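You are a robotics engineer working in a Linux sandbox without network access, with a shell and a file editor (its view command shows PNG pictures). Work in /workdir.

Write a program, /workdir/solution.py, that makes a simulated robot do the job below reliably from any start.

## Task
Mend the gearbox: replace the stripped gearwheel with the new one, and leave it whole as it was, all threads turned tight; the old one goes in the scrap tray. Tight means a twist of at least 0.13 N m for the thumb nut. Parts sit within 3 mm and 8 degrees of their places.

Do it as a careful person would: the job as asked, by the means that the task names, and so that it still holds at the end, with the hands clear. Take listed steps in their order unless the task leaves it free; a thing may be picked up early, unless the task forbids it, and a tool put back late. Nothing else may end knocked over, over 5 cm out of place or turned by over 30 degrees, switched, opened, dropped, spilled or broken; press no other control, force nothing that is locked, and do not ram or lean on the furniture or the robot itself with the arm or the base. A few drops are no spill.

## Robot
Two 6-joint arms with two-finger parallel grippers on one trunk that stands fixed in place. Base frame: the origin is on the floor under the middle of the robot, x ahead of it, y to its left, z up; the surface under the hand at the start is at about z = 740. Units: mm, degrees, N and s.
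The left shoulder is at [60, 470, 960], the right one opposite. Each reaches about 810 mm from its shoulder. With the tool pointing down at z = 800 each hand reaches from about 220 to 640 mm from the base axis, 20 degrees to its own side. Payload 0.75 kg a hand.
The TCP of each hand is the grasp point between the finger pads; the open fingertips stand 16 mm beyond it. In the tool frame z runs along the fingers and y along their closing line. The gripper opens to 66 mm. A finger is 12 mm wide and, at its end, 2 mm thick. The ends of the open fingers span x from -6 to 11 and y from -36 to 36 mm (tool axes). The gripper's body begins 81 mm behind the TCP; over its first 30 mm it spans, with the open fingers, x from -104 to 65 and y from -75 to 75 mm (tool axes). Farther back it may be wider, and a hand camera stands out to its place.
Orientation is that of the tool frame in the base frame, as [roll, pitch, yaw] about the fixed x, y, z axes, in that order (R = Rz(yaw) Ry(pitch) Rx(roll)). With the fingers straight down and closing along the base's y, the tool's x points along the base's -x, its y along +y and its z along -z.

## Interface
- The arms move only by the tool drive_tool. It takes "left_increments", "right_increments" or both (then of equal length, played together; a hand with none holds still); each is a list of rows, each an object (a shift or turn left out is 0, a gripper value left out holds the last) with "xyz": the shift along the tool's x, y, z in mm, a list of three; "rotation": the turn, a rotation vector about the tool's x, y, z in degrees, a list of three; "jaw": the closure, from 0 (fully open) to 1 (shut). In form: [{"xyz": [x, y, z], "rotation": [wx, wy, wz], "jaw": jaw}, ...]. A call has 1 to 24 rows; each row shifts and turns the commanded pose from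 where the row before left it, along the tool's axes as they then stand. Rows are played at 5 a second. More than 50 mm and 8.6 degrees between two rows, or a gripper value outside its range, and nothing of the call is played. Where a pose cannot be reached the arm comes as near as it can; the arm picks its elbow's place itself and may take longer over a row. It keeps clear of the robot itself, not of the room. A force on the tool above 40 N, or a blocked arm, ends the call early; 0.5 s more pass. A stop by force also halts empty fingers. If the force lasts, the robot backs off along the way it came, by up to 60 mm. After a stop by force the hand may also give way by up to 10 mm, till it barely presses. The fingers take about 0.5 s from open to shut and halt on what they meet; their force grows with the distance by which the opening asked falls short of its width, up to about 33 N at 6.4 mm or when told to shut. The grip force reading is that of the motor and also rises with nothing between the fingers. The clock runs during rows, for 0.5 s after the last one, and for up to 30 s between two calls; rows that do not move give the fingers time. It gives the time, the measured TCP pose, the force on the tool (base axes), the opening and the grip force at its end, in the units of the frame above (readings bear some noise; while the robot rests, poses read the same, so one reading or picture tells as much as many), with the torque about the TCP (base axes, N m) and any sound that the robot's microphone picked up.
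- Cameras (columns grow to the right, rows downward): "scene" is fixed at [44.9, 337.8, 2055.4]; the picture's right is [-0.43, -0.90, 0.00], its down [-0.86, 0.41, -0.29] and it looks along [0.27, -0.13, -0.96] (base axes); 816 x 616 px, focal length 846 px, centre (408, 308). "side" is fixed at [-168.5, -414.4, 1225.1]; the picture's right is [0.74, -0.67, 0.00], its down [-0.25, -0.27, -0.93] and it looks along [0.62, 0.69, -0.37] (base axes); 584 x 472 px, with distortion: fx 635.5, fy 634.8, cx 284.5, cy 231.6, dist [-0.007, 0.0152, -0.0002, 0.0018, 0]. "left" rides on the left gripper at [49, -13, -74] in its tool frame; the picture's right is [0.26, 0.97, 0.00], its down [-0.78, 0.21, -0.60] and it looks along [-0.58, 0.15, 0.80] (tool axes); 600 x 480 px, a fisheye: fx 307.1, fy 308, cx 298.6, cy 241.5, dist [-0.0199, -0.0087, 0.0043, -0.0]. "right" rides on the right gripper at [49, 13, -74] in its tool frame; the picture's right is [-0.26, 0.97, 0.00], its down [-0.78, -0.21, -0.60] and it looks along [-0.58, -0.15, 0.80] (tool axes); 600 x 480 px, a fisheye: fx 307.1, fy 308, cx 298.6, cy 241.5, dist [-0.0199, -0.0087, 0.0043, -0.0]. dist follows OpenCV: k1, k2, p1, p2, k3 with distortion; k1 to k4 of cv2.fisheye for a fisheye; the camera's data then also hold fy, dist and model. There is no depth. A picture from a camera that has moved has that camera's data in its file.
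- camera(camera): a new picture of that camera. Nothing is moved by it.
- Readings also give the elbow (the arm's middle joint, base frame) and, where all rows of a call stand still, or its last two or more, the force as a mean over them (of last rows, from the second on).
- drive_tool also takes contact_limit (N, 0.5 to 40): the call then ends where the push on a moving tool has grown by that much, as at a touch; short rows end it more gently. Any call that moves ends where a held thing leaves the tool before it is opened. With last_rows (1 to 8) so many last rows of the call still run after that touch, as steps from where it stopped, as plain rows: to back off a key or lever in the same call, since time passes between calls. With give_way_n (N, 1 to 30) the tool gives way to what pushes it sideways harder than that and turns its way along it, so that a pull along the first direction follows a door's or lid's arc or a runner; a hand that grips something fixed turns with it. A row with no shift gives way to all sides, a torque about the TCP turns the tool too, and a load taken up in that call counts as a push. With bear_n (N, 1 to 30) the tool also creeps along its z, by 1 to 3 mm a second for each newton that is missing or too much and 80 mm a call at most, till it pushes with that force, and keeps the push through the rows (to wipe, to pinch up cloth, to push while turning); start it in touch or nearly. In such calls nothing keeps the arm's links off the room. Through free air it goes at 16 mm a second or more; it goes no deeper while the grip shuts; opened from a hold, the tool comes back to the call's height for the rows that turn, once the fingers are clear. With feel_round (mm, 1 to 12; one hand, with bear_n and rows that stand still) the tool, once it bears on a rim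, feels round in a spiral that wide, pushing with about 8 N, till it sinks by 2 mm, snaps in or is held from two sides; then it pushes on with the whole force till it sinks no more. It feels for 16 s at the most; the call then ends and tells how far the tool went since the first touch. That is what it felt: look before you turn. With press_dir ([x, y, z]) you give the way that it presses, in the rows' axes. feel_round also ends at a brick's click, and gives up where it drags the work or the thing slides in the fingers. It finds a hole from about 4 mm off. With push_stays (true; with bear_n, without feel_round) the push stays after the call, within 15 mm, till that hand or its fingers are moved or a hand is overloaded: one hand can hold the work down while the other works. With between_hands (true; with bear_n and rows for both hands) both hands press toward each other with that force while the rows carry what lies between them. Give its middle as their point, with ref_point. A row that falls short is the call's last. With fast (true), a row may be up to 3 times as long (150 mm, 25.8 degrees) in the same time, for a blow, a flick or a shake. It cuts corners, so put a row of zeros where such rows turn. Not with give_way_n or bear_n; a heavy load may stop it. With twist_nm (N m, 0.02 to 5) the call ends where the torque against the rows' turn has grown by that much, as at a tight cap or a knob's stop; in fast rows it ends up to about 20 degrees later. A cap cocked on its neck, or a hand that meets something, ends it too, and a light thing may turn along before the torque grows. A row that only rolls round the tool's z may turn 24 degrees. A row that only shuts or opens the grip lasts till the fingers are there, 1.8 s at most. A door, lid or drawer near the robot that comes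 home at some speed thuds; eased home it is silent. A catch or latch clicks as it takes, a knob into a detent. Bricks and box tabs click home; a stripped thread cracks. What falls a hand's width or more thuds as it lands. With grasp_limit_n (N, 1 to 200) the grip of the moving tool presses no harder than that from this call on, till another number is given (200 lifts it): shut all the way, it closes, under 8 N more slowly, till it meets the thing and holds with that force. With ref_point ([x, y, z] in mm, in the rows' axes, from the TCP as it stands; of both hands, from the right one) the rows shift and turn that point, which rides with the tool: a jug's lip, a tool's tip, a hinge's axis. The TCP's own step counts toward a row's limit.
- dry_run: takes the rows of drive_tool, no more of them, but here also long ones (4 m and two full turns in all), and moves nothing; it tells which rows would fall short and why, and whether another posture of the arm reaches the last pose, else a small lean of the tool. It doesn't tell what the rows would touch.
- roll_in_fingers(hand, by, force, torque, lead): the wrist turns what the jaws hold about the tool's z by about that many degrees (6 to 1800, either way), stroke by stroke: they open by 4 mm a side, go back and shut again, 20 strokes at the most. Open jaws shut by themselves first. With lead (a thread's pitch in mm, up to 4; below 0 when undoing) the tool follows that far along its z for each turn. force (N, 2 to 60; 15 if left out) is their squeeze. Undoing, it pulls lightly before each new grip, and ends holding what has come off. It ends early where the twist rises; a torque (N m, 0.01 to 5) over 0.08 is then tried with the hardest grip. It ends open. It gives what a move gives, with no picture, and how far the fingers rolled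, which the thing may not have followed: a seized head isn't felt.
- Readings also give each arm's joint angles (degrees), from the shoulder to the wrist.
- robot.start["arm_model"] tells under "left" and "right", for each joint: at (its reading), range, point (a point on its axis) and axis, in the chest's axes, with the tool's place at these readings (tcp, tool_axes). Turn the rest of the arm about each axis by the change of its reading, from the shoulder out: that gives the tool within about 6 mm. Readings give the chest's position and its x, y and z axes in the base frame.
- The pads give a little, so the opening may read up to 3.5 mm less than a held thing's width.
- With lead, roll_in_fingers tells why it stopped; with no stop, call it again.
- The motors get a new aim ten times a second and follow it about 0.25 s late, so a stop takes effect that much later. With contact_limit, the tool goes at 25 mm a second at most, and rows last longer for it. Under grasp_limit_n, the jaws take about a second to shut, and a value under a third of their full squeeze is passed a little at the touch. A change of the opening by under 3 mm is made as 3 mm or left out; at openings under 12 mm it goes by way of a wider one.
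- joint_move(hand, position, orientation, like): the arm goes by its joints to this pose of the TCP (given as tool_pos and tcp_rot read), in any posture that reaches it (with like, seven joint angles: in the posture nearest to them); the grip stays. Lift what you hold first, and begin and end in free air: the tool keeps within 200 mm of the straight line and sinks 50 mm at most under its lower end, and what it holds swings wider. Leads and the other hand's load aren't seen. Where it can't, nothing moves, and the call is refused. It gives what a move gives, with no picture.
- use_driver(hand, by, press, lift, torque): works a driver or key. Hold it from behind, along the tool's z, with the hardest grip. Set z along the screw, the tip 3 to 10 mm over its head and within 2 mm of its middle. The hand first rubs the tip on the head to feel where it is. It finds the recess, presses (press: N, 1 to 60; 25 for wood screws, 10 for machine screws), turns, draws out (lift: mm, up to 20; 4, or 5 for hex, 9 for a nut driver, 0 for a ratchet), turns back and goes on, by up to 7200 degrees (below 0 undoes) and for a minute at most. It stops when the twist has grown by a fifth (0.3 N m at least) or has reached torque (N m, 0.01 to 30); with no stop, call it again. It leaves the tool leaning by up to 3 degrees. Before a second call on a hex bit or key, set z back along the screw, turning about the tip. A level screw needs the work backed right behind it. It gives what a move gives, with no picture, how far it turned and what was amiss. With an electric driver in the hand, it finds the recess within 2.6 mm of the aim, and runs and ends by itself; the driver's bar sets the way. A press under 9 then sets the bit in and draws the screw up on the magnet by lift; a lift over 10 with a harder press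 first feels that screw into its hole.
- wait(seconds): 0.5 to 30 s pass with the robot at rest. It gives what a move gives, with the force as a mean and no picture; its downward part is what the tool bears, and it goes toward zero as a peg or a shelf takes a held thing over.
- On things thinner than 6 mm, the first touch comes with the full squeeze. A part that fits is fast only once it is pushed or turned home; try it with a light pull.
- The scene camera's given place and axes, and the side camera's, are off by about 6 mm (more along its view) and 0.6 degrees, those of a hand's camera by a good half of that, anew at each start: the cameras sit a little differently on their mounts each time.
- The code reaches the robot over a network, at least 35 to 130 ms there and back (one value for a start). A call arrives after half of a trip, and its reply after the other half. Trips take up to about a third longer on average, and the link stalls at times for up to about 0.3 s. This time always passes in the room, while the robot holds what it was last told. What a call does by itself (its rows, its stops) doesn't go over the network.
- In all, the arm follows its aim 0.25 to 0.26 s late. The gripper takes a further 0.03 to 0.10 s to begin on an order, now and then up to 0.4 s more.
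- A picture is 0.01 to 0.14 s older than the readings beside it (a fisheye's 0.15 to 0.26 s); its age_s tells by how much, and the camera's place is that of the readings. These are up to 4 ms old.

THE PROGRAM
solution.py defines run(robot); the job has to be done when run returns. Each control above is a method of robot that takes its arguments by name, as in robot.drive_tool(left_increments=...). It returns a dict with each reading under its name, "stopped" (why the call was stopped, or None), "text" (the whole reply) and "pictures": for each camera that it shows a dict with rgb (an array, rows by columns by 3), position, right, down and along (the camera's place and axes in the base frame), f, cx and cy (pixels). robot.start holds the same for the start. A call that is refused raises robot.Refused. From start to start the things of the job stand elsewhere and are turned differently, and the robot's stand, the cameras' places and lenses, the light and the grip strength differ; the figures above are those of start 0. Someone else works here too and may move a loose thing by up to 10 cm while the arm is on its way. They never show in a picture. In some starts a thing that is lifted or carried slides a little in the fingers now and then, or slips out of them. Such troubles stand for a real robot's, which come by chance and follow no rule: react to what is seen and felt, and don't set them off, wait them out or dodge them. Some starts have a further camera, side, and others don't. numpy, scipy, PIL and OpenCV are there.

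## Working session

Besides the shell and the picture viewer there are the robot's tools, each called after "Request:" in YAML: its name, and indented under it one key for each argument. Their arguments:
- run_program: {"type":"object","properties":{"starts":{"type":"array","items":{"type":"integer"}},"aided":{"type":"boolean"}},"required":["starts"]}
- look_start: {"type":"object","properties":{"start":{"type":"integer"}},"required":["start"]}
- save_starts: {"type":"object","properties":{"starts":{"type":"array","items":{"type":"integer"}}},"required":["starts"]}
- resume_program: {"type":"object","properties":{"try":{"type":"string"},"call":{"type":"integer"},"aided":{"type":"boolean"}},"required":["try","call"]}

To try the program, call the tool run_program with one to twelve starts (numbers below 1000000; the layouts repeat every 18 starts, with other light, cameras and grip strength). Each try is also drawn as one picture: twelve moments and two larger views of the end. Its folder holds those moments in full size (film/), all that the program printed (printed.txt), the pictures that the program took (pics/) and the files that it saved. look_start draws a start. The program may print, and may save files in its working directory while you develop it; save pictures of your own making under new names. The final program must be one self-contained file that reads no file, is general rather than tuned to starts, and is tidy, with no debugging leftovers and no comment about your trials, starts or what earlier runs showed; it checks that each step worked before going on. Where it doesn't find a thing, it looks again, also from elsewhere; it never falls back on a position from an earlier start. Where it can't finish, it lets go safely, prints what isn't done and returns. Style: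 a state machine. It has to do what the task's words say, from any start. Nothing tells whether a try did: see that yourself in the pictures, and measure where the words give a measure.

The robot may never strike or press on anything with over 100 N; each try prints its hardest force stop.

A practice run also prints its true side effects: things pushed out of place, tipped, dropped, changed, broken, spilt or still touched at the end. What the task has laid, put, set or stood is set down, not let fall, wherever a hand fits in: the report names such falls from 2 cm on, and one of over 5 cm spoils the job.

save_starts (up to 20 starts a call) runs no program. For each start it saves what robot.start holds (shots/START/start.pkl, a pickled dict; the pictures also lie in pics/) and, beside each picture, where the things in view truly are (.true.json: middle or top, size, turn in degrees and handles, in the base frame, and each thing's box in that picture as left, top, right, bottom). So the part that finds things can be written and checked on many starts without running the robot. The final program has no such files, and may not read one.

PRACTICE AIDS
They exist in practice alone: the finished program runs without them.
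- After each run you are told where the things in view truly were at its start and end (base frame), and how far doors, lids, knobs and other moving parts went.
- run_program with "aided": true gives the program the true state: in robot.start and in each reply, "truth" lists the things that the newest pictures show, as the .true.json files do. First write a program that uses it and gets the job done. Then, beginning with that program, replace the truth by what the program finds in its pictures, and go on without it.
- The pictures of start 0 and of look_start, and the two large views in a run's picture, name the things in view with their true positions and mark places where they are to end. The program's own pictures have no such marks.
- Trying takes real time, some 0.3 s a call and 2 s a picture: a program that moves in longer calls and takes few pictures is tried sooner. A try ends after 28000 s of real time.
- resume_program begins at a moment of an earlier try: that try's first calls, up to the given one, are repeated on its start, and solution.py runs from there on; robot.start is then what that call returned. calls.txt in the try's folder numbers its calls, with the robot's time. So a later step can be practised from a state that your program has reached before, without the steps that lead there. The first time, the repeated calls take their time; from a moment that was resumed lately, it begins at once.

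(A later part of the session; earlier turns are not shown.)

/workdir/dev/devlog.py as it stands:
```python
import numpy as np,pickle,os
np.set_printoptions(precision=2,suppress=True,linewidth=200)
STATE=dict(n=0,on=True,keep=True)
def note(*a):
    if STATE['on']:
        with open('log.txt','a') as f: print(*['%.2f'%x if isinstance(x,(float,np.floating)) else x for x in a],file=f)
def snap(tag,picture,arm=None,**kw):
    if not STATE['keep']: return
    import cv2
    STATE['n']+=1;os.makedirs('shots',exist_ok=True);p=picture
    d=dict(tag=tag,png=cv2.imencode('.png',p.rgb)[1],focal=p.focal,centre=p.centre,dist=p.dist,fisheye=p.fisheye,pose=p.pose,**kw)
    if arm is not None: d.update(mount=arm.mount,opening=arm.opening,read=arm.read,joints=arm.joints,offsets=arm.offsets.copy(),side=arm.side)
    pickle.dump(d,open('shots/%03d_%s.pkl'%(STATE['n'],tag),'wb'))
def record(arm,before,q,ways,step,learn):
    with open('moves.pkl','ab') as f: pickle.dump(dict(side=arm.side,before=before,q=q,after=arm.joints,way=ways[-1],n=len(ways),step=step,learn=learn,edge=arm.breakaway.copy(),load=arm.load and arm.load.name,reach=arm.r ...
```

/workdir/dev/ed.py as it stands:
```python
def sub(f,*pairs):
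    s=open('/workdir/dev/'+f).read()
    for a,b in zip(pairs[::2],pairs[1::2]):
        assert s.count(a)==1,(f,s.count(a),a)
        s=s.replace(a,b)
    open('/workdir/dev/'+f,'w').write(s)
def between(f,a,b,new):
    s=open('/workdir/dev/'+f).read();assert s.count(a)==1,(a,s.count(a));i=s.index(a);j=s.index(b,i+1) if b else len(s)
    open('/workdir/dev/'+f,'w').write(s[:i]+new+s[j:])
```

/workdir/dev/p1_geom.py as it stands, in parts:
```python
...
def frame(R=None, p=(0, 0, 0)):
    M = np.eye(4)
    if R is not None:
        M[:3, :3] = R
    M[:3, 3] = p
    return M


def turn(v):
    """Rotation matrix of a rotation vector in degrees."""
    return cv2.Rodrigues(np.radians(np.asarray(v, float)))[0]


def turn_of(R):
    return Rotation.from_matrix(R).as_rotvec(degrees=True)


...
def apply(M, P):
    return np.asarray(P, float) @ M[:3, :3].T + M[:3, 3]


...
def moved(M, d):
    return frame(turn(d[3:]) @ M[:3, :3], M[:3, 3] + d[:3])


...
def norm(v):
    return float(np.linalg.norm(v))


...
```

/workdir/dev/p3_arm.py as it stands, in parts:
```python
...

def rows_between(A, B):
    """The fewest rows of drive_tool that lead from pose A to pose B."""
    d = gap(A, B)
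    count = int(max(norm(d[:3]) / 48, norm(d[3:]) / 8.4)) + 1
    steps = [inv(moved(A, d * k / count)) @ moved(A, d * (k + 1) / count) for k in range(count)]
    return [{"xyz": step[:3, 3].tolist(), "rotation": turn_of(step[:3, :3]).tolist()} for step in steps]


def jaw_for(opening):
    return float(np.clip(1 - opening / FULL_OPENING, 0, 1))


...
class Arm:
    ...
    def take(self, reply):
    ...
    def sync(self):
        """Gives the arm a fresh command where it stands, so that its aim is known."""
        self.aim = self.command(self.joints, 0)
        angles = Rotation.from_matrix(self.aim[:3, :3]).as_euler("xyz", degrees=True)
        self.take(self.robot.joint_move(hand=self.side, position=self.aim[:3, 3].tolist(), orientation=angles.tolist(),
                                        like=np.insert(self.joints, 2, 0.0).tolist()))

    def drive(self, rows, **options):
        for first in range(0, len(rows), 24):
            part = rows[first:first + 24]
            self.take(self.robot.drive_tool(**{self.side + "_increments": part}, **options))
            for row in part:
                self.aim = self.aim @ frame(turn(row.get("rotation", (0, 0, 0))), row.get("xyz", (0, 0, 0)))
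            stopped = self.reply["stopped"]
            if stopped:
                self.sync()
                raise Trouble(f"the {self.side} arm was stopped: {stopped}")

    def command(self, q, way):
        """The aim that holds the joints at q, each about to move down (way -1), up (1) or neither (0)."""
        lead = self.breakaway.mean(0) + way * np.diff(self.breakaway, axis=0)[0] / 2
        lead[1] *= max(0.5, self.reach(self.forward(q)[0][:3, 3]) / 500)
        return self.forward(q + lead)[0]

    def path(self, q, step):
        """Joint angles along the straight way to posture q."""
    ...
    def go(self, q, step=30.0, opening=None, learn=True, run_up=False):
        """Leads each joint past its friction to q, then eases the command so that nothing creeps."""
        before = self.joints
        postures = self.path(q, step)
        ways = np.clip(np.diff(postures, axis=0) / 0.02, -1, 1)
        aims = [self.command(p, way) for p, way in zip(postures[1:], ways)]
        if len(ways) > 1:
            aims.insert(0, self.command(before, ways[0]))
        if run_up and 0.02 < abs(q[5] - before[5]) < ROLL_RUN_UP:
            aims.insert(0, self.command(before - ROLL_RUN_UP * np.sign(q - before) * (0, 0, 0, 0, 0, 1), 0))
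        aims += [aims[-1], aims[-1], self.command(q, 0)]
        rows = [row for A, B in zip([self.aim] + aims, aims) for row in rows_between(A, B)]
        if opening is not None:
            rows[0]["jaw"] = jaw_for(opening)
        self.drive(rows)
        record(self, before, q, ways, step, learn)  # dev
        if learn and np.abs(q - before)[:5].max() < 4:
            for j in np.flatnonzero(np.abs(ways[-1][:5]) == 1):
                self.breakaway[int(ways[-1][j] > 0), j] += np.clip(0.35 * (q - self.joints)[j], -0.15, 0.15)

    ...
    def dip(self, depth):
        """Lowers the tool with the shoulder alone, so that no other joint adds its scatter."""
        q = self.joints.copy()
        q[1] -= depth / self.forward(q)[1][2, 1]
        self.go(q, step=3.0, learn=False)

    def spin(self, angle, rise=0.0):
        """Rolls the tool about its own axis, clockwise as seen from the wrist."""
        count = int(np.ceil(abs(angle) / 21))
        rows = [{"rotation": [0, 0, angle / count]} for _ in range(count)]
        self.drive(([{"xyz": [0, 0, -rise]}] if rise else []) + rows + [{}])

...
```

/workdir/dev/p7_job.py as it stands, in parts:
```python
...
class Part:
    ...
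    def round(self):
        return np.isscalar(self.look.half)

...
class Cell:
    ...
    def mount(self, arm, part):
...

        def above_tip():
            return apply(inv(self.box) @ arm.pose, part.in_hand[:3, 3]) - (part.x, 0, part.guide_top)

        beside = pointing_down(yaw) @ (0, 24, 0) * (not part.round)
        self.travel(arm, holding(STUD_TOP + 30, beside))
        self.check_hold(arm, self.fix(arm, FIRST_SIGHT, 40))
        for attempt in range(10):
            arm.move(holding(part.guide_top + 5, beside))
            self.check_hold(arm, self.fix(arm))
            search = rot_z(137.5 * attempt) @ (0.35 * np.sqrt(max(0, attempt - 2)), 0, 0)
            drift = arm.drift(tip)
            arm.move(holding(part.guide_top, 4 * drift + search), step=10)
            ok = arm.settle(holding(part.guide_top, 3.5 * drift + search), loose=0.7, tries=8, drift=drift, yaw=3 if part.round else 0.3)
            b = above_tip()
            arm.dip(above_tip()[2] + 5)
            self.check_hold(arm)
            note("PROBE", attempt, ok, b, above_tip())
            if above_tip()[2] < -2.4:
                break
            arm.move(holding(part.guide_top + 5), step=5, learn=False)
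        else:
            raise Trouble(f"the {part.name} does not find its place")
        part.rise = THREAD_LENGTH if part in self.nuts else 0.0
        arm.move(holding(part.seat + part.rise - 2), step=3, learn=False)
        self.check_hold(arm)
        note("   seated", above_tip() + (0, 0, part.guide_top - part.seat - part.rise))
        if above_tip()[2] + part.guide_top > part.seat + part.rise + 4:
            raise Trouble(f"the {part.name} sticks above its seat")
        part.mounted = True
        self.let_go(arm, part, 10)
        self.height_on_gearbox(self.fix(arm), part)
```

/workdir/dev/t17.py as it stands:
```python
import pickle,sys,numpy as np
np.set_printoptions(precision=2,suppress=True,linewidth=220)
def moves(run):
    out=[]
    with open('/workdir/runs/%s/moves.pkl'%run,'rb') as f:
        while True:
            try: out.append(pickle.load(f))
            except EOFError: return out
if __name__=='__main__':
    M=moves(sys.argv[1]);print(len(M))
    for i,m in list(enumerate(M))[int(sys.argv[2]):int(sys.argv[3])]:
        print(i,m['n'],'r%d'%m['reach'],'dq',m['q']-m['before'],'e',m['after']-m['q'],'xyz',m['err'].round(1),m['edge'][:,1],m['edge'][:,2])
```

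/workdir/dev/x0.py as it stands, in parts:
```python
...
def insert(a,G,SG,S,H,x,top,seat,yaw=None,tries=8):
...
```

```bash
cd /workdir/dev; python t17.py 022_start0 0 130 | cut -c1-210
```

```text
152
0 6 r229 dq [ -9.85 -19.96  39.52   0.27 -20.31  -9.81] e [ 0.35 -0.48 -0.07 -0.    0.05  0.45] xyz [-0.1 -1.4  2.3] [-1.85 -0.35] [-0.8  -0.25]
1 15 r230 dq [-55.29 -54.7   66.9   -0.18 -13.02 -54.88] e [ 0.15 -0.03 -0.26 -0.    0.08  0.05] xyz [0.9 0.6 1.4] [-1.85 -0.35] [-0.8  -0.25]
2 13 r467 dq [ 49.27  47.43 -46.65   0.1   -0.38  -0.37] e [ 0.14 -0.04  0.05 -0.    0.09 -0.05] xyz [-1.2 -0.3  0.1] [-1.85 -0.35] [-0.8  -0.25]
3 12 r301 dq [-45.7  -36.9   27.95   1.72   5.68   4.  ] e [-0.15 -0.01 -0.1  -0.01  0.16 -0.18] xyz [-0.1  0.8  0.6] [-1.85 -0.35] [-0.8  -0.25]
4 12 r459 dq [ 46.08  33.34 -22.5    0.01 -10.89  -3.76] e [-0.01 -0.15  0.21  0.16  0.11 -0.23] xyz [-1.2  0.7  0.1] [-1.85 -0.35] [-0.8  -0.25]
5 24 r402 dq [  -2.27   -7.31   19.23   -0.17  -11.82 -164.78] e [ 0.11 -0.03  0.06  0.02 -0.33  0.02] xyz [-0.  -1.2  0. ] [-1.85 -0.35] [-0.8  -0.25]
6 1 r402 dq [-0.11  1.74  1.44 -0.02 -2.88 -0.02] e [ 0.16 -0.1   0.2  -0.17 -0.44 -0.01] xyz [-0.1 -0.7 -0.1] [-1.85 -0.35] [-0.8  -0.25]
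7 4 r401 dq [ 0.19  2.16  2.37 -0.33 -4.92  0.01] e [ 0.01 -0.13  0.05 -0.15 -0.02  0.17] xyz [0.3 0.3 0.7] [-1.85 -0.31] [-0.8  -0.32]
8 1 r401 dq [ 0.    0.    0.   -0.11  0.28 -0.43] e [ 0.01 -0.01 -0.02 -0.18 -0.06  0.03] xyz [ 0.5 -0.   0.2] [-1.85 -0.31] [-0.8  -0.32]
9 1 r400 dq [ 0.    0.2   0.    0.    0.44 -0.31] e [-0.01  0.07 -0.01  0.16  0.   -0.38] xyz [-0.3 -0.2 -0.5] [-1.85 -0.31] [-0.8  -0.32]
10 6 r398 dq [ 0.   -2.04 -1.39 -0.    3.43  0.  ] e [-0.04 -0.12  0.25  0.15  0.13 -0.67] xyz [-1.3  1.2 -0.3] [-1.85 -0.34] [-0.8  -0.32]
11 1 r400 dq [ 0.04 -1.28 -1.45 -0.16  2.47  0.67] e [-0.08  0.06 -0.02  0.07 -0.01 -0.6 ] xyz [ 0.3  0.2 -0.3] [-1.85 -0.34] [-0.8  -0.32]
12 30 r412 dq [ -39.48    0.65   -1.61    1.12   -0.12 -240.04] e [ 0.01  0.56 -0.76  0.07  0.45 -0.19] xyz [ 2.2 -0.7 -0.4] [-1.87 -0.34] [-0.79 -0.32]
13 4 r415 dq [ -0.01  11.09   6.43   0.24 -17.76  -0.33] e [ 0.17  0.38 -1.09 -0.18  0.53  0.15] xyz [ 4.6 -1.6  1.5] [-1.87 -0.34] [-0.79 -0.32]
14 3 r414 dq [ 0.34  3.13  1.41 -1.31 -4.3   1.42] e [ 0.19  0.3  -0.95  0.05  0.52 -0.38] xyz [ 3.9 -2.1  1.3] [-1.87 -0.34] [-0.79 -0.32]
15 6 r411 dq [0.   2.11 0.   0.   0.   0.  ] e [ 0.05 -0.08 -0.65  0.13  0.37 -0.5 ] xyz [ 3.7 -1.2  2.8] [-1.87 -0.34] [-0.79 -0.32]
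16 3 r412 dq [-0.05 -4.8  -0.37  0.33  5.21 -0.19] e [ 0.03  0.34 -0.44  0.11  0.28 -0.57] xyz [ 1.1 -0.7 -0.8] [-1.87 -0.34] [-0.79 -0.32]
17 4 r412 dq [  0.   -11.62  -5.69  -0.06  17.31   0.1 ] e [ 0.18  0.32 -0.46 -0.21  0.34  0.09] xyz [ 1.  -0.8 -0.1] [-1.87 -0.34] [-0.79 -0.32]
18 11 r458 dq [ 40.88   4.63 -15.33  -0.04   9.14  76.33] e [ 0.14 -0.28  0.37 -0.11  0.06 -0.41] xyz [-1.8  1.   0.3] [-1.87 -0.34] [-0.79 -0.32]
19 24 r520 dq [   1.28   14.87  -16.77    0.66    2.25 -164.59] e [ 0.04 -0.   -0.11 -0.04  0.43 -0.51] xyz [-0.8  0.6  0.5] [-1.87 -0.34] [-0.79 -0.32]
20 1 r523 dq [-0.04  1.09  1.85  0.04 -3.26  0.51] e [ 0.06  0.27 -0.74 -0.11  0.49 -0.26] xyz [ 0.8 -1.4  1.3] [-1.87 -0.34] [-0.79 -0.32]
21 4 r520 dq [ 0.22  1.37  2.8  -0.65 -4.14  0.26] e [-0.11 -0.45  0.33  0.13  0.01 -0.36] xyz [-0.2  1.2  2.4] [-1.87 -0.43] [-0.79 -0.17]
22 1 r521 dq [ 0.    0.33  0.    0.35 -0.19  0.  ] e [ 0.   -0.24 -0.11  0.23 -0.14 -0.24] xyz [ 0.3 -1.6  2.7] [-1.87 -0.43] [-0.79 -0.17]
23 1 r519 dq [ 0.    0.29  0.   -0.24  0.27  0.08] e [ 0.   -0.12  0.02  0.01  0.23 -0.47] xyz [-0.5  0.5  0.9] [-1.87 -0.35] [-0.79 -0.17]
24 1 r521 dq [ 0.27  0.    0.    0.    0.   -0.33] e [-0.02  0.05 -0.1   0.02 -0.02 -0.52] xyz [ 0.4 -0.4  0.1] [-1.87 -0.31] [-0.79 -0.17]
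25 1 r520 dq [ 0.    0.21  0.    0.28  0.   -0.29] e [-0.01 -0.07 -0.07  0.07  0.18 -0.76] xyz [-0.2  0.1  0.9] [-1.87 -0.31] [-0.79 -0.17]
26 1 r519 dq [ 0.    0.    0.    0.    0.48 -0.3 ] e [-0.02 -0.1   0.13 -0.04 -0.04 -0.69] xyz [0.  0.5 0.3] [-1.87 -0.29] [-0.79 -0.17]
27 1 r520 dq [ 0.    0.35  0.    0.25  0.   -0.67] e [-0.02 -0.21  0.07 -0.02 -0.01 -0.63] xyz [0.2 0.1 1.6] [-1.87 -0.29] [-0.79 -0.17]
28 1 r519 dq [ 0.    0.    0.    0.35  0.15 -0.2 ] e [-0.04 -0.02 -0.01  0.06  0.02 -0.99] xyz [0.1 0.1 0.2] [-1.87 -0.21] [-0.79 -0.17]
29 6 r520 dq [ 0.   -1.34 -1.61 -0.01  2.95  0.03] e [-0.    0.25 -0.14 -0.05 -0.2  -0.93] xyz [ 0.8 -0.7 -1.5] [-1.87 -0.21] [-0.79 -0.17]
30 1 r520 dq [ 0.   -1.13 -1.28  0.05  2.5   0.96] e [-0.04  0.36 -0.5   0.11  0.21 -1.07] xyz [ 0.8 -1.  -0.6] [-1.87 -0.21] [-0.79 -0.17]
31 29 r473 dq [ -44.25  -11.85   19.69   -2.02   -9.96 -237.55] e [ 0.07  1.06 -1.91  0.04  0.79 -0.83] xyz [ 6.3 -1.6  0.9] [-2.   -0.21] [-0.64 -0.17]
32 4 r474 dq [ -0.07   8.81   7.62  -0.27 -16.37   1.28] e [ 0.11  0.93 -1.73 -0.24  0.63 -0.6 ] xyz [ 6.6 -1.2 -0.1] [-2.   -0.21] [-0.64 -0.17]
33 3 r474 dq [-0.09  2.6   1.   -0.   -2.29  0.81] e [ 0.11  1.15 -2.16 -0.04  1.05 -0.97] xyz [ 7.1 -1.7 -0.5] [-2.   -0.21] [-0.64 -0.17]
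34 1 r479 dq [ 0.    0.    0.   -0.2   0.94  1.05] e [ 0.13  0.41 -1.88 -0.01  0.99 -1.11] xyz [ 7.7 -2.1  4.5] [-2.   -0.36] [-0.64 -0.02]
35 1 r480 dq [-0.23 -0.88  2.93  0.26 -2.56  1.02] e [ 0.16  0.92 -2.32 -0.08  1.03 -0.79] xyz [ 8.9 -2.4  2.1] [-2.   -0.36] [-0.64 -0.02]
36 6 r482 dq [0.   1.78 0.   0.   0.   0.  ] e [ 0.07  0.66 -2.02  0.06  1.02 -1.28] xyz [ 7.7 -1.9  2.8] [-2.15 -0.36] [-0.64  0.13]
37 3 r489 dq [ 0.02 -4.08 -0.3   0.17  4.57 -0.29] e [ 0.    1.01 -1.93  0.21  0.77 -1.05] xyz [ 6.6 -1.6 -0. ] [-2.15 -0.36] [-0.64  0.13]
38 4 r495 dq [-0.   -9.16 -5.95  0.17 15.11 -0.4 ] e [ 0.02  1.1  -2.02 -0.02  0.71 -0.81] xyz [ 6.6 -1.   0.9] [-2.15 -0.36] [-0.64  0.13]
39 12 r459 dq [42.32 -9.59  7.78  1.32  1.05 77.72] e [-0.08  0.01 -0.06 -0.02  0.2  -1.31] xyz [0.3 0.7 0.2] [-2.15 -0.36] [-0.64  0.13]
40 3 r461 dq [ -0.13   2.91   3.61   0.54  -6.41 -15.21] e [-0.39  0.19 -0.11 -0.06 -0.01 -1.3 ] xyz [ 2.8  1.7 -1. ] [-2.15 -0.36] [-0.64  0.13]
41 2 r460 dq [ 0.45  2.98  2.73  0.06 -5.61  1.2 ] e [-0.16 -0.19  0.12 -0.05  0.16 -1.36] xyz [0.5 1.6 0.9] [-2.15 -0.36] [-0.64  0.13]
42 3 r460 dq [ 0.26  1.68  1.29 -0.06 -3.27  1.46] e [-0.24 -0.31  0.08 -0.14  0.16 -1.19] xyz [1.6 1.8 2.1] [-2.15 -0.36] [-0.64  0.13]
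43 1 r460 dq [ 0.    0.27  0.    0.74 -0.26  0.44] e [-0.09 -0.11  0.03 -0.11  0.14 -1.08] xyz [0.5 1.  0.7] [-2.15 -0.25] [-0.64  0.1 ]
44 1 r460 dq [0.   0.   0.   0.33 0.   0.75] e [-0.03 -0.03  0.02  0.13 -0.06 -1.64] xyz [ 0.  -0.2  0.2] [-2.15 -0.22] [-0.64  0.1 ]
45 10 r457 dq [ 0.   -3.23 -2.31 -0.04  5.54  0.08] e [-0.04 -0.27  0.65 -0.16 -0.27 -0.94] xyz [-0.9  2.4 -0.9] [-2.15 -0.22] [-0.64  0.1 ]
46 1 r459 dq [ 0.04 -0.9  -1.86  0.15  2.66  0.98] e [-0.06 -0.19  0.37  0.09 -0.2  -1.02] xyz [-0.6  1.  -0.3] [-2.15 -0.22] [-0.64  0.1 ]
47 12 r303 dq [-48.23 -28.32  38.56  -0.53 -10.94  19.31] e [-0.12  1.32 -1.31 -0.28 -0.32 -1.  ] xyz [ 8.1  1.2 -0.8] [-2.08 -0.22] [-0.77  0.1 ]
48 4 r302 dq [  0.12  15.18   7.93   0.42 -22.8    0.8 ] e [ 0.    0.62 -1.31  0.22  0.48 -1.43] xyz [ 6.8 -0.7  0.8] [-2.08 -0.22] [-0.77  0.1 ]
49 3 r303 dq [-0.68  4.51  1.47  1.92 -5.48 -1.16] e [ 0.05  0.74 -1.47 -0.29  0.57 -0.84] xyz [ 7.4 -0.1  0. ] [-2.08 -0.22] [-0.77  0.1 ]
50 6 r303 dq [0.   2.64 0.   0.   0.   0.  ] e [-0.18 -0.03 -1.4  -0.25  0.62 -1.04] xyz [9.3 1.  3.6] [-2.08 -0.22] [-0.77  0.1 ]
51 3 r314 dq [ 0.02 -6.6  -0.29 -0.34  6.89  0.32] e [-0.09  1.16 -2.07 -0.28  0.65 -0.94] xyz [10.4  0.7  0.2] [-2.08 -0.22] [-0.77  0.1 ]
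52 4 r321 dq [  0.   -15.42  -6.32  -0.41  21.74   0.6 ] e [-0.13  1.03 -1.51 -0.09  0.25 -1.17] xyz [7.6 0.9 1.2] [-2.08 -0.22] [-0.77  0.1 ]
53 12 r460 dq [ 49.64  20.42 -36.87  -0.87  15.76   6.06] e [ 0.06  0.38 -0.48 -0.04  0.34 -1.27] xyz [ 0.4 -1.  -0.6] [-2.08 -0.22] [-0.77  0.1 ]
54 2 r477 dq [ 0.16  6.53  1.02  0.47 -7.89  1.27] e [-0.07  0.21 -0.03  0.03 -0.04 -1.1 ] xyz [ 0.4  0.3 -1.6] [-2.08 -0.22] [-0.77  0.1 ]
55 2 r476 dq [ 0.28  2.95  2.42 -0.25 -5.48  1.32] e [ 0.12  0.03  0.24 -0.24 -0.07 -0.93] xyz [-1.   0.8 -1.4] [-2.08 -0.22] [-0.77  0.1 ]
56 3 r476 dq [ 0.02  1.67  0.64  0.11 -2.52  1.07] e [-0.04  0.02  0.11 -0.08 -0.02 -0.95] xyz [-0.   0.9 -0.7] [-2.08 -0.22] [-0.77  0.1 ]
57 9 r477 dq [ 0.   -3.3  -1.88 -0.    5.19  0.  ] e [-0.09  0.04 -0.14 -0.01 -0.07 -1.16] xyz [ 1.2 -0.3  0.4] [-2.08 -0.22] [-0.77  0.06]
58 1 r477 dq [ 0.09 -1.27 -0.91  0.    2.36  1.17] e [-0.17  0.06 -0.23  0.19  0.11 -1.37] xyz [ 1.2 -0.2  0.6] [-2.08 -0.22] [-0.77  0.06]
59 1 r477 dq [ 0.   -1.64 -1.85 -0.01  3.49  0.01] e [-0.04 -0.04 -0.14  0.02  0.   -0.86] xyz [ 0.7 -0.4  1. ] [-2.1  -0.22] [-0.69  0.06]
60 5 r594 dq [  2.51  12.87 -27.24  -0.24  -0.51   2.76] e [ 0.27  0.3   0.    0.13  0.02 -0.75] xyz [-2.8 -1.8 -3.1] [-2.09 -0.22] [-0.64  0.06]
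61 5 r625 dq [ 0.32 17.43 -9.63 -1.99 -5.26  1.77] e [ 0.19 -0.21  0.57  0.44 -0.02 -1.04] xyz [-4.  -0.4 -1.2] [-2.09 -0.22] [-0.64  0.06]
62 3 r623 dq [-0.25  2.36  0.27 -0.28 -2.96  1.04] e [-0.19 -0.31  1.19  0.45 -0.45 -1.28] xyz [-1.4  3.2 -3.2] [-2.09 -0.22] [-0.64  0.06]
63 1 r626 dq [ 0.19  1.21 -2.8  -0.44  1.16  1.25] e [-0.01 -0.16  0.92  0.21 -0.23 -1.14] xyz [-2.3  2.2 -3.4] [-2.09 -0.11] [-0.64  0.06]
64 1 r627 dq [ 0.    0.   -0.64 -0.19  0.    0.84] e [-0.01  0.04  0.63  0.19 -0.23 -1.24] xyz [-1.8  1.7 -4. ] [-2.09 -0.06] [-0.79  0.06]
65 4 r625 dq [0.   0.86 0.   0.   0.   0.  ] e [ 0.06 -0.3   0.13  0.1  -0.29 -0.77] xyz [ 0.  -1.6  2.8] [-2.09 -0.06] [-0.94  0.06]
66 3 r626 dq [-0.01 -2.91 -1.18  0.05  4.28 -0.11] e [-0.   -0.38  0.14 -0.12 -0.25 -0.72] xyz [ 1.  -0.7  3.6] [-2.09 -0.06] [-0.94  0.06]
67 3 r625 dq [-0.   -3.88 -9.77  0.11 13.64 -0.35] e [ 0.07 -1.08  0.72  0.13 -0.12 -0.85] xyz [-1.6  0.1  7.5] [-2.09 -0.06] [-0.94  0.06]
68 13 r388 dq [-32.87 -42.97  69.86   1.22 -14.5    3.35] e [-0.45  0.76 -1.44 -0.12  0.81 -1.31] xyz [5.8 1.4 1.7] [-2.09 -0.06] [-0.94  0.06]
69 9 r387 dq [  1.36   0.22   3.3    0.07  -3.67 -58.53] e [-0.31  1.11 -1.29 -0.18  0.3  -1.46] xyz [ 6.2  0.3 -1.3] [-2.09 -0.06] [-0.94  0.06]
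70 3 r386 dq [  0.31   7.48   6.18   0.17 -13.77   1.47] e [-0.07  0.34 -0.94 -0.12  0.67 -1.33] xyz [ 3.5 -0.6  1.5] [-2.09 -0.21] [-0.94  0.21]
71 2 r385 dq [ 0.13  5.06  1.93  0.11 -7.06  1.4 ] e [-0.25  0.24 -0.71  0.11  0.54 -1.9 ] xyz [3.  0.3 0.9] [-2.09 -0.21] [-0.94  0.21]
72 3 r386 dq [ 0.28  2.46  0.86 -0.11 -3.39  1.93] e [-0.29  0.46 -0.83 -0.33  0.49 -1.34] xyz [ 3.7  1.2 -0.4] [-2.09 -0.21] [-0.94  0.21]
73 1 r387 dq [0.   0.   0.   1.15 0.82 0.33] e [-0.08  0.02 -0.81 -0.46  0.54 -0.96] xyz [ 4.4 -0.2  2.6] [-2.09 -0.36] [-0.94  0.36]
74 1 r388 dq [ 0.24  0.    0.92  0.   -0.78  1.08] e [-0.14  0.03 -0.87 -0.13  0.31 -1.47] xyz [ 5.4 -0.9  2.7] [-2.09 -0.36] [-0.94  0.36]
75 1 r385 dq [ 0.26 -0.51  1.58 -0.23 -1.38  2.36] e [ 0.1   0.27 -0.37 -0.35 -0.01 -1.25] xyz [ 1.7 -0.7 -0.6] [-2.09 -0.36] [-0.94  0.51]
76 1 r386 dq [0.   0.   0.   0.   0.52 1.13] e [-0.15 -0.02 -0.53  0.1   0.34 -1.36] xyz [ 3.  -0.4  1.9] [-2.18 -0.36] [-0.94  0.64]
77 1 r387 dq [0.   0.   0.   0.41 0.8  0.93] e [-0.18  0.   -0.56  0.11  0.14 -1.32] xyz [ 3.8 -0.5  1.9] [-2.18 -0.36] [-0.94  0.64]
78 1 r387 dq [ 0.    0.    1.06  0.39 -1.19  0.8 ] e [-0.03  0.04 -0.68 -0.01  0.32 -1.13] xyz [ 3.7 -1.3  2. ] [-2.18 -0.36] [-0.94  0.64]
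79 4 r394 dq [ 0.   -1.77 -0.11 -0.03  1.88  0.04] e [-0.22  0.67 -1.27  0.04  0.2  -1.59] xyz [ 6.7 -1.2  0.1] [-2.18 -0.36] [-0.94  0.79]
80 1 r389 dq [ 0.22 -2.81  1.01 -0.07  2.21  1.64] e [-0.21  0.32 -0.43  0.17  0.19 -1.56] xyz [ 1.8  0.4 -0.6] [-2.18 -0.36] [-0.94  0.79]
81 4 r394 dq [  0.   -12.18  -5.72  -0.19  17.9    0.3 ] e [ 0.03  0.6  -0.99 -0.27 -0.17 -0.82] xyz [ 5.6 -1.6  0.6] [-2.29 -0.36] [-0.94  0.94]
82 8 r477 dq [ 29.32  13.83 -21.46  -0.09   6.73  63.94] e [ 0.17 -0.3   0.45 -0.   -0.42 -1.24] xyz [-1.5 -0.4  0.3] [-2.29 -0.36] [-0.94  0.94]
83 2 r473 dq [-0.02  3.81  2.44 -0.77 -5.62  1.75] e [-0.15 -0.42  1.3   0.04 -0.52 -1.42] xyz [-2.3  4.6 -2.7] [-2.29 -0.36] [-0.94  0.94]
84 1 r479 dq [ 0.22  0.98 -2.06  0.14  1.1   1.38] e [ 0.1  -0.34  0.46  0.19 -0.64 -1.32] xyz [-1.  -1.   0.7] [-2.29 -0.36] [-0.94  0.94]
85 1 r479 dq [ 0.    0.    0.   -0.46  0.    1.1 ] e [-0.07 -0.03  0.21  0.15 -0.27 -1.41] xyz [-0.1  0.2 -0.7] [-2.29 -0.24] [-1.09  0.94]
86 4 r478 dq [0.   1.07 0.   0.   0.   0.  ] e [ 0.07 -0.13  0.17 -0.05 -0.4  -1.01] xyz [ 0.  -0.7  0.3] [-2.29 -0.24] [-1.09  0.94]
87 8 r478 dq [-0.1   2.11  0.84  0.12 -2.9   2.7 ] e [ 0.04 -0.65  0.7   0.04 -0.62 -1.11] xyz [-0.7  0.3  2.3] [-2.29 -0.24] [-1.09  0.94]
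88 3 r477 dq [-0.01 -3.22 -1.94  0.03  5.15 -0.15] e [-0.04 -0.72  0.52  0.17 -0.36 -1.4 ] xyz [-0.5  0.3  3.6] [-2.29 -0.24] [-1.09  0.94]
89 2 r476 dq [-0.   -2.41 -2.47  0.01  4.87 -0.02] e [-0.01 -0.69  0.52  0.1  -0.39 -1.42] xyz [-0.6  0.4  3.2] [-2.29 -0.24] [-1.09  0.94]
90 12 r305 dq [-49.4  -28.64  39.68   0.15  -8.83   3.71] e [ 0.01  0.84 -0.74 -0.33  0.12 -0.93] xyz [ 3.4  0.8 -1.1] [-2.29 -0.24] [-1.09  0.94]
91 4 r306 dq [ -0.47  12.48   7.07   0.32 -19.78  -1.6 ] e [-0.16  0.29 -0.79 -0.07  0.46 -0.88] xyz [3.7 0.9 1.1] [-2.29 -0.24] [-1.09  0.94]
92 2 r308 dq [ 0.48  6.5   1.62  0.07 -8.08  0.91] e [ 0.15  0.42 -0.99  0.13  0.64 -1.37] xyz [ 4.3 -1.2  0.5] [-2.29 -0.24] [-1.09  0.94]
93 3 r306 dq [-0.14  3.17  1.04 -0.13 -4.28  1.3 ] e [-0.26  0.33 -0.56 -0.27  0.17 -1.09] xyz [ 2.8  1.7 -0.3] [-2.29 -0.24] [-1.09  0.94]
94 1 r309 dq [0.   0.   0.   1.06 0.77 0.11] e [-0.07  0.05 -0.82  0.02  0.45 -1.34] xyz [5.  0.2 1.8] [-2.29 -0.24] [-1.09  0.94]
95 1 r307 dq [ 0.33 -0.39  1.39 -0.8  -1.38  2.33] e [-0.23  0.28 -0.7   0.01  0.38 -1.82] xyz [3.4 1.1 0.3] [-2.29 -0.24] [-1.09  0.94]
96 1 r309 dq [0.   0.   0.   0.68 0.93 0.67] e [ 0.02 -0.01 -0.9  -0.61  0.48 -0.6 ] xyz [5.6 0.6 2.3] [-2.39 -0.24] [-1.09  1.09]
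97 1 r308 dq [ 0.21 -0.27  1.6  -0.08 -1.79  1.75] e [ 0.06  0.3  -0.73 -0.23  0.17 -1.32] xyz [ 4.2 -0.1  0.3] [-2.39 -0.24] [-1.09  1.09]
98 1 r309 dq [0.   0.   0.   0.   1.17 1.11] e [-0.01 -0.   -0.76 -0.61  0.18 -0.46] xyz [5.6 0.8 2. ] [-2.5  -0.24] [-1.09  1.24]
99 1 r308 dq [-0.05 -0.3   1.49  0.83 -1.53  0.67] e [-0.33  0.19 -0.6  -0.23 -0.05 -1.11] xyz [4.4 2.  0.6] [-2.5  -0.24] [-1.09  1.24]
100 4 r316 dq [-0.   -2.31 -0.02  0.02  2.34 -0.02] e [ 0.05  0.44 -1.22 -0.37  0.17 -0.68] xyz [7.6 0.1 1.1] [-2.57 -0.24] [-1.09  1.39]
101 1 r312 dq [-0.05 -3.26  1.04  0.39  2.82  0.66] e [ 0.04  0.27 -0.54 -0.1  -0.12 -0.9 ] xyz [ 3.8 -0.1  0.2] [-2.57 -0.24] [-1.09  1.39]
102 4 r319 dq [ -0.   -17.2   -6.58   0.11  23.77  -0.15] e [ 0.12  0.66 -1.02  0.15 -0.37 -0.99] xyz [ 7.  -1.2  1.2] [-2.66 -0.24] [-1.09  1.54]
103 12 r471 dq [ 46.52  26.11 -36.92  -0.68  10.99 -14.09] e [ 0.26 -0.25  0.45  0.02 -0.55 -1.  ] xyz [-1.8 -1.3 -0.1] [-2.66 -0.24] [-1.09  1.54]
104 1 r467 dq [-0.24  2.51  1.18 -0.01 -2.91  1.06] e [ 0.11 -0.14  1.04 -0.02 -0.42 -0.87] xyz [-3.5  2.7 -3.9] [-2.66 -0.24] [-1.09  1.54]
105 3 r463 dq [ 2.97 -0.86  0.47 -0.25 -0.28  4.1 ] e [ 0.35 -0.72  1.18 -0.07 -0.59 -0.92] xyz [-4.4  1.3  0.2] [-2.66 -0.19] [-1.09  1.39]
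106 1 r466 dq [-0.33  0.    0.    0.   -1.03  0.98] e [-0.1  -0.04  0.35  0.36 -0.23 -1.18] xyz [-0.9  0.7 -1.3] [-2.51 -0.19] [-1.09  1.24]
107 1 r466 dq [ 0.    0.    0.   -0.1  -0.24  0.97] e [ 0.02  0.    0.45  0.01 -0.55 -1.1 ] xyz [-0.6  0.5 -2.1] [-2.51 -0.19] [-1.09  1.24]
108 1 r467 dq [ 0.    0.67 -1.71  0.    2.3   1.11] e [ 0.07  0.07  0.21  0.23 -0.53 -1.26] xyz [-0.6 -1.2 -1.4] [-2.51 -0.19] [-1.09  1.24]
109 1 r466 dq [ 0.   -0.17  0.   -0.46  0.23  1.44] e [ 0.04 -0.44  0.45  0.13 -0.47 -1.32] xyz [-0.7 -0.2  1.5] [-2.51 -0.21] [-1.17  1.24]
110 1 r464 dq [ 0.    0.2   0.   -0.23 -0.14  1.4 ] e [-0.06  0.01  0.36  0.11  0.17 -1.12] xyz [-1.5  2.2 -1.9] [-2.36 -0.21] [-1.17  1.24]
111 1 r467 dq [ 0.    0.   -0.49  0.    0.    1.01] e [-0.01 -0.07  0.13  0.34 -0.11 -1.38] xyz [-0.9 -0.4 -0. ] [-2.36 -0.22] [-1.17  1.24]
112 1 r465 dq [ 0.    0.    0.   -0.27  0.    1.34] e [ 0.06  0.01  0.41 -0.15 -0.33 -0.97] xyz [-0.8  1.  -2.1] [-2.36 -0.22] [-1.21  1.24]
113 1 r467 dq [ 0.    0.   -0.25  0.    0.    1.1 ] e [ 0.05  0.    0.18  0.24 -0.29 -1.07] xyz [-0.9 -0.7 -0.9] [-2.36 -0.22] [-1.21  1.24]
114 3 r465 dq [0.   0.83 0.   0.   0.   0.  ] e [ 0.01 -0.6   0.16  0.16  0.06 -0.78] xyz [-0.6 -0.2  4.1] [-2.36 -0.22] [-1.28  1.24]
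115 2 r465 dq [-0.41 -0.33 -0.7   0.48  1.11  1.51] e [ 0.03 -0.16  0.43  0.06 -0.4  -0.96] xyz [-0.9  0.4 -0.7] [-2.36 -0.22] [-1.28  1.24]
116 1 r472 dq [-2.92  1.42 -2.54  0.04  1.27 -1.97] e [-0.16  0.13  0.11  0.23  0.01 -1.12] xyz [-0.1  1.  -1.6] [-2.36 -0.22] [-1.28  1.24]
117 3 r462 dq [ 2.78 -1.21  2.26  0.16 -1.18  3.61] e [ 0.17 -0.65  0.9   0.09 -0.17 -1.03] xyz [-3.6  1.8  0.9] [-2.36 -0.26] [-1.31  1.24]
118 1 r464 dq [ 0.    0.23  0.   -0.5  -1.06  1.37] e [ 0.19 -0.04  0.15  0.08 -0.12 -1.07] xyz [-1.6 -0.8 -0.3] [-2.21 -0.26] [-1.31  1.09]
119 1 r464 dq [-0.23  0.    0.    0.    0.    1.  ] e [ 0.   -0.01  0.11 -0.08  0.09 -0.89] xyz [-0.4  0.8 -0.5] [-2.21 -0.25] [-1.31  1.09]
120 1 r465 dq [ 0.    0.    0.    0.   -0.32  0.93] e [-0.02 -0.02  0.14 -0.02 -0.22 -1.44] xyz [ 0.2  0.1 -0.4] [-2.21 -0.25] [-1.31  1.09]
121 1 r464 dq [0.   0.   0.   0.16 0.   1.35] e [ 0.09 -0.05  0.08 -0.01  0.01 -0.74] xyz [-0.8 -0.1 -0. ] [-2.21 -0.25] [-1.31  1.09]
122 1 r463 dq [ 0.    0.    0.   -0.22  0.    0.94] e [ 0.14  0.02  0.33  0.02 -0.3  -1.3 ] xyz [-1.5 -0.  -1.7] [-2.21 -0.25] [-1.31  1.09]
123 1 r465 dq [ 0.    0.46 -1.48 -0.38  1.8   1.61] e [-0.01  0.04  0.04  0.1  -0.2  -1.36] xyz [ 0.1 -0.4 -0.5] [-2.21 -0.25] [-1.31  1.09]
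124 1 r463 dq [0.   0.   0.   0.   0.14 1.3 ] e [ 0.01 -0.02  0.39  0.11 -0.18 -1.25] xyz [-1.4  1.  -1.8] [-2.21 -0.26] [-1.33  1.09]
125 1 r464 dq [-0.34 -0.25  0.    0.65 -0.37  0.57] e [-0.24 -0.13  0.24  0.28  0.03 -1.14] xyz [ 0.   1.7 -0.1] [-2.21 -0.26] [-1.33  1.09]
126 3 r463 dq [0. 1. 0. 0. 0. 0.] e [-0.01 -0.61 -0.22  0.18  0.3  -1.1 ] xyz [ 0.4 -1.2  5.9] [-2.17 -0.26] [-1.33  1.09]
127 1 r465 dq [ 0.28 -0.43 -0.16 -0.53  0.23  2.49] e [ 0.12 -0.11 -0.16  0.16 -0.   -1.37] xyz [-0.4 -1.8  1.8] [-2.17 -0.26] [-1.33  1.09]
128 1 r472 dq [-3.02  1.38 -1.96 -0.05  0.88 -1.57] e [ 0.15  0.33 -0.2  -0.28 -0.12 -0.9 ] xyz [ 0.4 -1.  -1.8] [-2.17 -0.26] [-1.33  1.09]
129 3 r463 dq [ 2.6  -1.11  1.74  0.62 -0.44  3.57] e [-0.39 -0.27  0.49  0.28  0.06 -1.46] xyz [ 0.2  3.5 -0.2] [-2.17 -0.38] [-1.26  1.09]
```

```bash
cd /workdir; ls runs/022_start0 | head -30; sed -n 1,12p runs/022_start0/calls.txt | cut -c1-600; cat runs/022_start0/printed.txt | tail -20
```

```text
calls.txt
ck_0000_GET_READY.pkl
ck_0016_SURVEY.pkl
ck_0021_DRAW_NEAR.pkl
ck_0021_REMOVE_NUTS.pkl
ck_0135_REMOVE_BAR.pkl
ck_0156_SCRAP_GEAR.pkl
ck_0179_FIT_GEAR.pkl
ck_0212_FIT_BAR.pkl
film
film.png
log.txt
moves.pkl
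pics
printed.txt
shots
solution.py
1 0.8 s joint_move
2 3.4 s drive_tool
3 4.6 s drive_tool
4 5.6 s drive_tool
5 5.6 s camera
6 6.8 s drive_tool
7 7.8 s drive_tool
8 7.9 s camera
9 8.9 s joint_move
10 13.3 s drive_tool
11 14.5 s drive_tool
12 15.5 s drive_tool
While fitting the bearing bar: the bearing bar sticks above its seat.
EXIT dev stop
```

```bash
cd /workdir; cat > solution.py <<'E'
import sys;sys.path.insert(0,'/workdir/dev')
from dev import *
def run(robot):
    a=Arm(robot,'left');a.sync()
    def probe(tag):
        # come back from the same side each time
        robot.drive_tool(left_increments=[{"xyz":[10,10,0],"rotation":[0,0,5]},{},{}])
        r=robot.drive_tool(left_increments=[{"xyz":[0,0,0],"rotation":[0,0,-5]},{"xyz":[-10,-10,0]},{},{}])
        print(tag,r['left_tool_pos'],r['left_tcp_rot'],r['left_joint angles'][-1])
    probe('start');probe('start')
    for tag,A,B,n in (('rot .004',{"rotation":[0,0,1.004]},{"rotation":[0,0,-0.996]},16),
                    ('rot .04',{"rotation":[0,0,1.04]},{"rotation":[0,0,-0.96]},3),
                    ('xyz .04',{"xyz":[0,1.04,0]},{"xyz":[0,-0.96,0]},5),
                    ('xyz .004',{"xyz":[0,1.004,0]},{"xyz":[0,-0.996,0]},25)):
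        for _ in range(n): robot.drive_tool(left_increments=[A,B]*12)
        probe(tag)
E
```

```text
(no output)
```

Request:
run_program:
  starts: [0]
  aided: true

```text
start 0: the program ran to its end; ended at 280 s after 62 calls; force stops 0; side effects: none; picture: runs/023_start0/film.png
truly, at the start (base frame, mm): gearbox bed middle [357.0, 122.0, 799.0], turned -65.0 degrees; idler gear middle [350.0, 137.0, 809.0], turned -65.0 degrees; gearwheel middle [414.0, 327.0, 757.0], turned 135.0 degrees; bearing bar middle [357.0, 122.0, 831.0], turned -65.0 degrees; thumb nut middle [330.0, 178.0, 843.0], turned -65.0 degrees; thumb nut middle [383.0, 66.0, 843.0], turned -65.0 degrees; stripped gearwheel middle [364.0, 106.0, 817.0], turned -65.0 degrees; scrap top [445.0, -42.0, 753.0], turned 149.0 degrees; scrap tray middle [445.0, -42.0, 760.0], turned 149.0 degrees; gearbox work board middle [388.0, 107.0, 744.0], turned -81.0 degrees; blue club t-shirt middle [514.0, -415.0, 775.0], its own corners (two of the hem, then the upper outer ends) [[539.0, -474.0, 741.0], [491.0, -424.0, 741.0], [525.0, -309.0, 741.0], [553.0, -390.0, 741.0]], the middle of its top edge [536.0, -399.0, 817.0], 17% lying open
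truly, at the end (base frame, mm): gearbox bed middle [357.0, 122.0, 799.0], turned -65.0 degrees; idler gear middle [350.0, 137.0, 809.0], turned -65.0 degrees; gearwheel middle [414.0, 327.0, 757.0], turned 135.0 degrees; bearing bar middle [357.0, 122.0, 831.0], turned -65.0 degrees; thumb nut middle [330.0, 178.0, 843.0], turned -65.0 degrees; thumb nut middle [383.0, 66.0, 843.0], turned -65.0 degrees; stripped gearwheel middle [364.0, 106.0, 817.0], turned -65.0 degrees; scrap top [445.0, -42.0, 753.0], turned 149.0 degrees; scrap tray middle [445.0, -42.0, 760.0], turned 149.0 degrees; gearbox work board middle [388.0, 107.0, 744.0], turned -81.0 degrees; blue club t-shirt middle [514.0, -415.0, 775.0], its own corners (two of the hem, then the upper outer ends) [[539.0, -474.0, 741.0], [491.0, -424.0, 741.0], [525.0, -309.0, 741.0], [553.0, -390.0, 741.0]], the middle of its top edge [536.0, -399.0, 817.0], 17% lying open
start [393.0, 413.9, 1096.9] [179.6, -0.4, 179.9] 9.6
start [392.2, 414.3, 1096.1] [179.8, -0.3, 179.7] 9.3
rot .004 [393.1, 414.8, 1096.5] [179.7, -0.4, 180.0] 9.4
rot .04 [393.4, 414.0, 1096.7] [179.9, -0.1, 177.0] 6.5
xyz .04 [393.3, 414.1, 1095.7] [179.7, -0.4, 177.3] 6.8
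xyz .004 [392.2, 412.8, 1096.0] [179.8, -0.3, 177.1] 6.9
```

```bash
cd /workdir/dev
python - <<'E'
from ed import *
between('p3_arm.py','def rows_between(A, B):','def jaw_for','''def row_step(row):
    return frame(turn(row.get("rotation", (0, 0, 0))), row.get("xyz", (0, 0, 0)))


def rows_through(aim, poses):
    """The fewest rows of drive_tool that lead from an aim through some poses, rounded as the robot rounds them."""
    rows = []
    for pose in poses:
        start, d = aim, gap(aim, pose)
        count = int(max(norm(d[:3]) / 48, norm(d[3:]) / 8.4)) + 1
        for k in range(1, count + 1):
            step = inv(aim) @ moved(start, d * k / count)
            rows.append({"xyz": step[:3, 3].round(1).tolist(), "rotation": turn_of(step[:3, :3]).round(2).tolist()})
            aim = aim @ row_step(rows[-1])
    return rows


''')
sub('p3_arm.py','''self.aim = self.aim @ frame(turn(row.get("rotation", (0, 0, 0))), row.get("xyz", (0, 0, 0)))''','''self.aim = self.aim @ row_step(row)''',
'''rows = [row for A, B in zip([self.aim] + aims, aims) for row in rows_between(A, B)]''','''rows = rows_through(self.aim, aims)''',
'''        rows = [{"rotation": [0, 0, angle / count]} for _ in range(count)]
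        self.drive(([{"xyz": [0, 0, -rise]}] if rise else []) + rows + [{}])''','''        rows = [{"rotation": [0, 0, round(angle / count, 2)]} for _ in range(count)]
        self.drive(([{"xyz": [0, 0, round(-rise, 1)]}] if rise else []) + rows + [{}])''',
'''        self.aim = self.command(self.joints, 0)
        angles = Rotation.from_matrix(self.aim[:3, :3]).as_euler("xyz", degrees=True)
        self.take(self.robot.joint_move(hand=self.side, position=self.aim[:3, 3].tolist(), orientation=angles.tolist(),
''','''        aim = self.command(self.joints, 0)
        position, angles = aim[:3, 3].round(1), Rotation.from_matrix(aim[:3, :3]).as_euler("xyz", degrees=True).round(1)
        self.aim = frame(Rotation.from_euler("xyz", angles, degrees=True).as_matrix(), position)
        self.take(self.robot.joint_move(hand=self.side, position=position.tolist(), orientation=angles.tolist(),
''')
sub('p7_job.py','''        def above_tip():
            return apply(inv(self.box) @ arm.pose, part.in_hand[:3, 3]) - (part.x, 0, part.guide_top)
''','''        def above_tip():
            """The height of the part's highest hole over the tips."""
            holes = [(0, 0, 0)] if part.round else [(-STUD_X, 0, 0), (STUD_X, 0, 0)]
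            P = apply(inv(self.box) @ arm.pose @ part.in_hand, holes)  # dev
            note("      holes", P.ravel())
            return apply(inv(self.box) @ arm.pose @ part.in_hand, holes)[:, 2].max() - part.guide_top
''','arm.dip(above_tip()[2] + 5)','arm.dip(above_tip() + 5)','if above_tip()[2] < -2.4','if above_tip() < -2.4',
'above_tip() + (0, 0, part.guide_top - part.seat - part.rise))','above_tip() + part.guide_top - part.seat - part.rise)',
'if above_tip()[2] + part.guide_top >','if above_tip() + part.guide_top >')
E
cd ..; cat > solution.py <<'E'
import sys;sys.path.insert(0,'/workdir/dev')
import dev
def run(robot): dev.start(robot)
E
```

```text
(no output)
```

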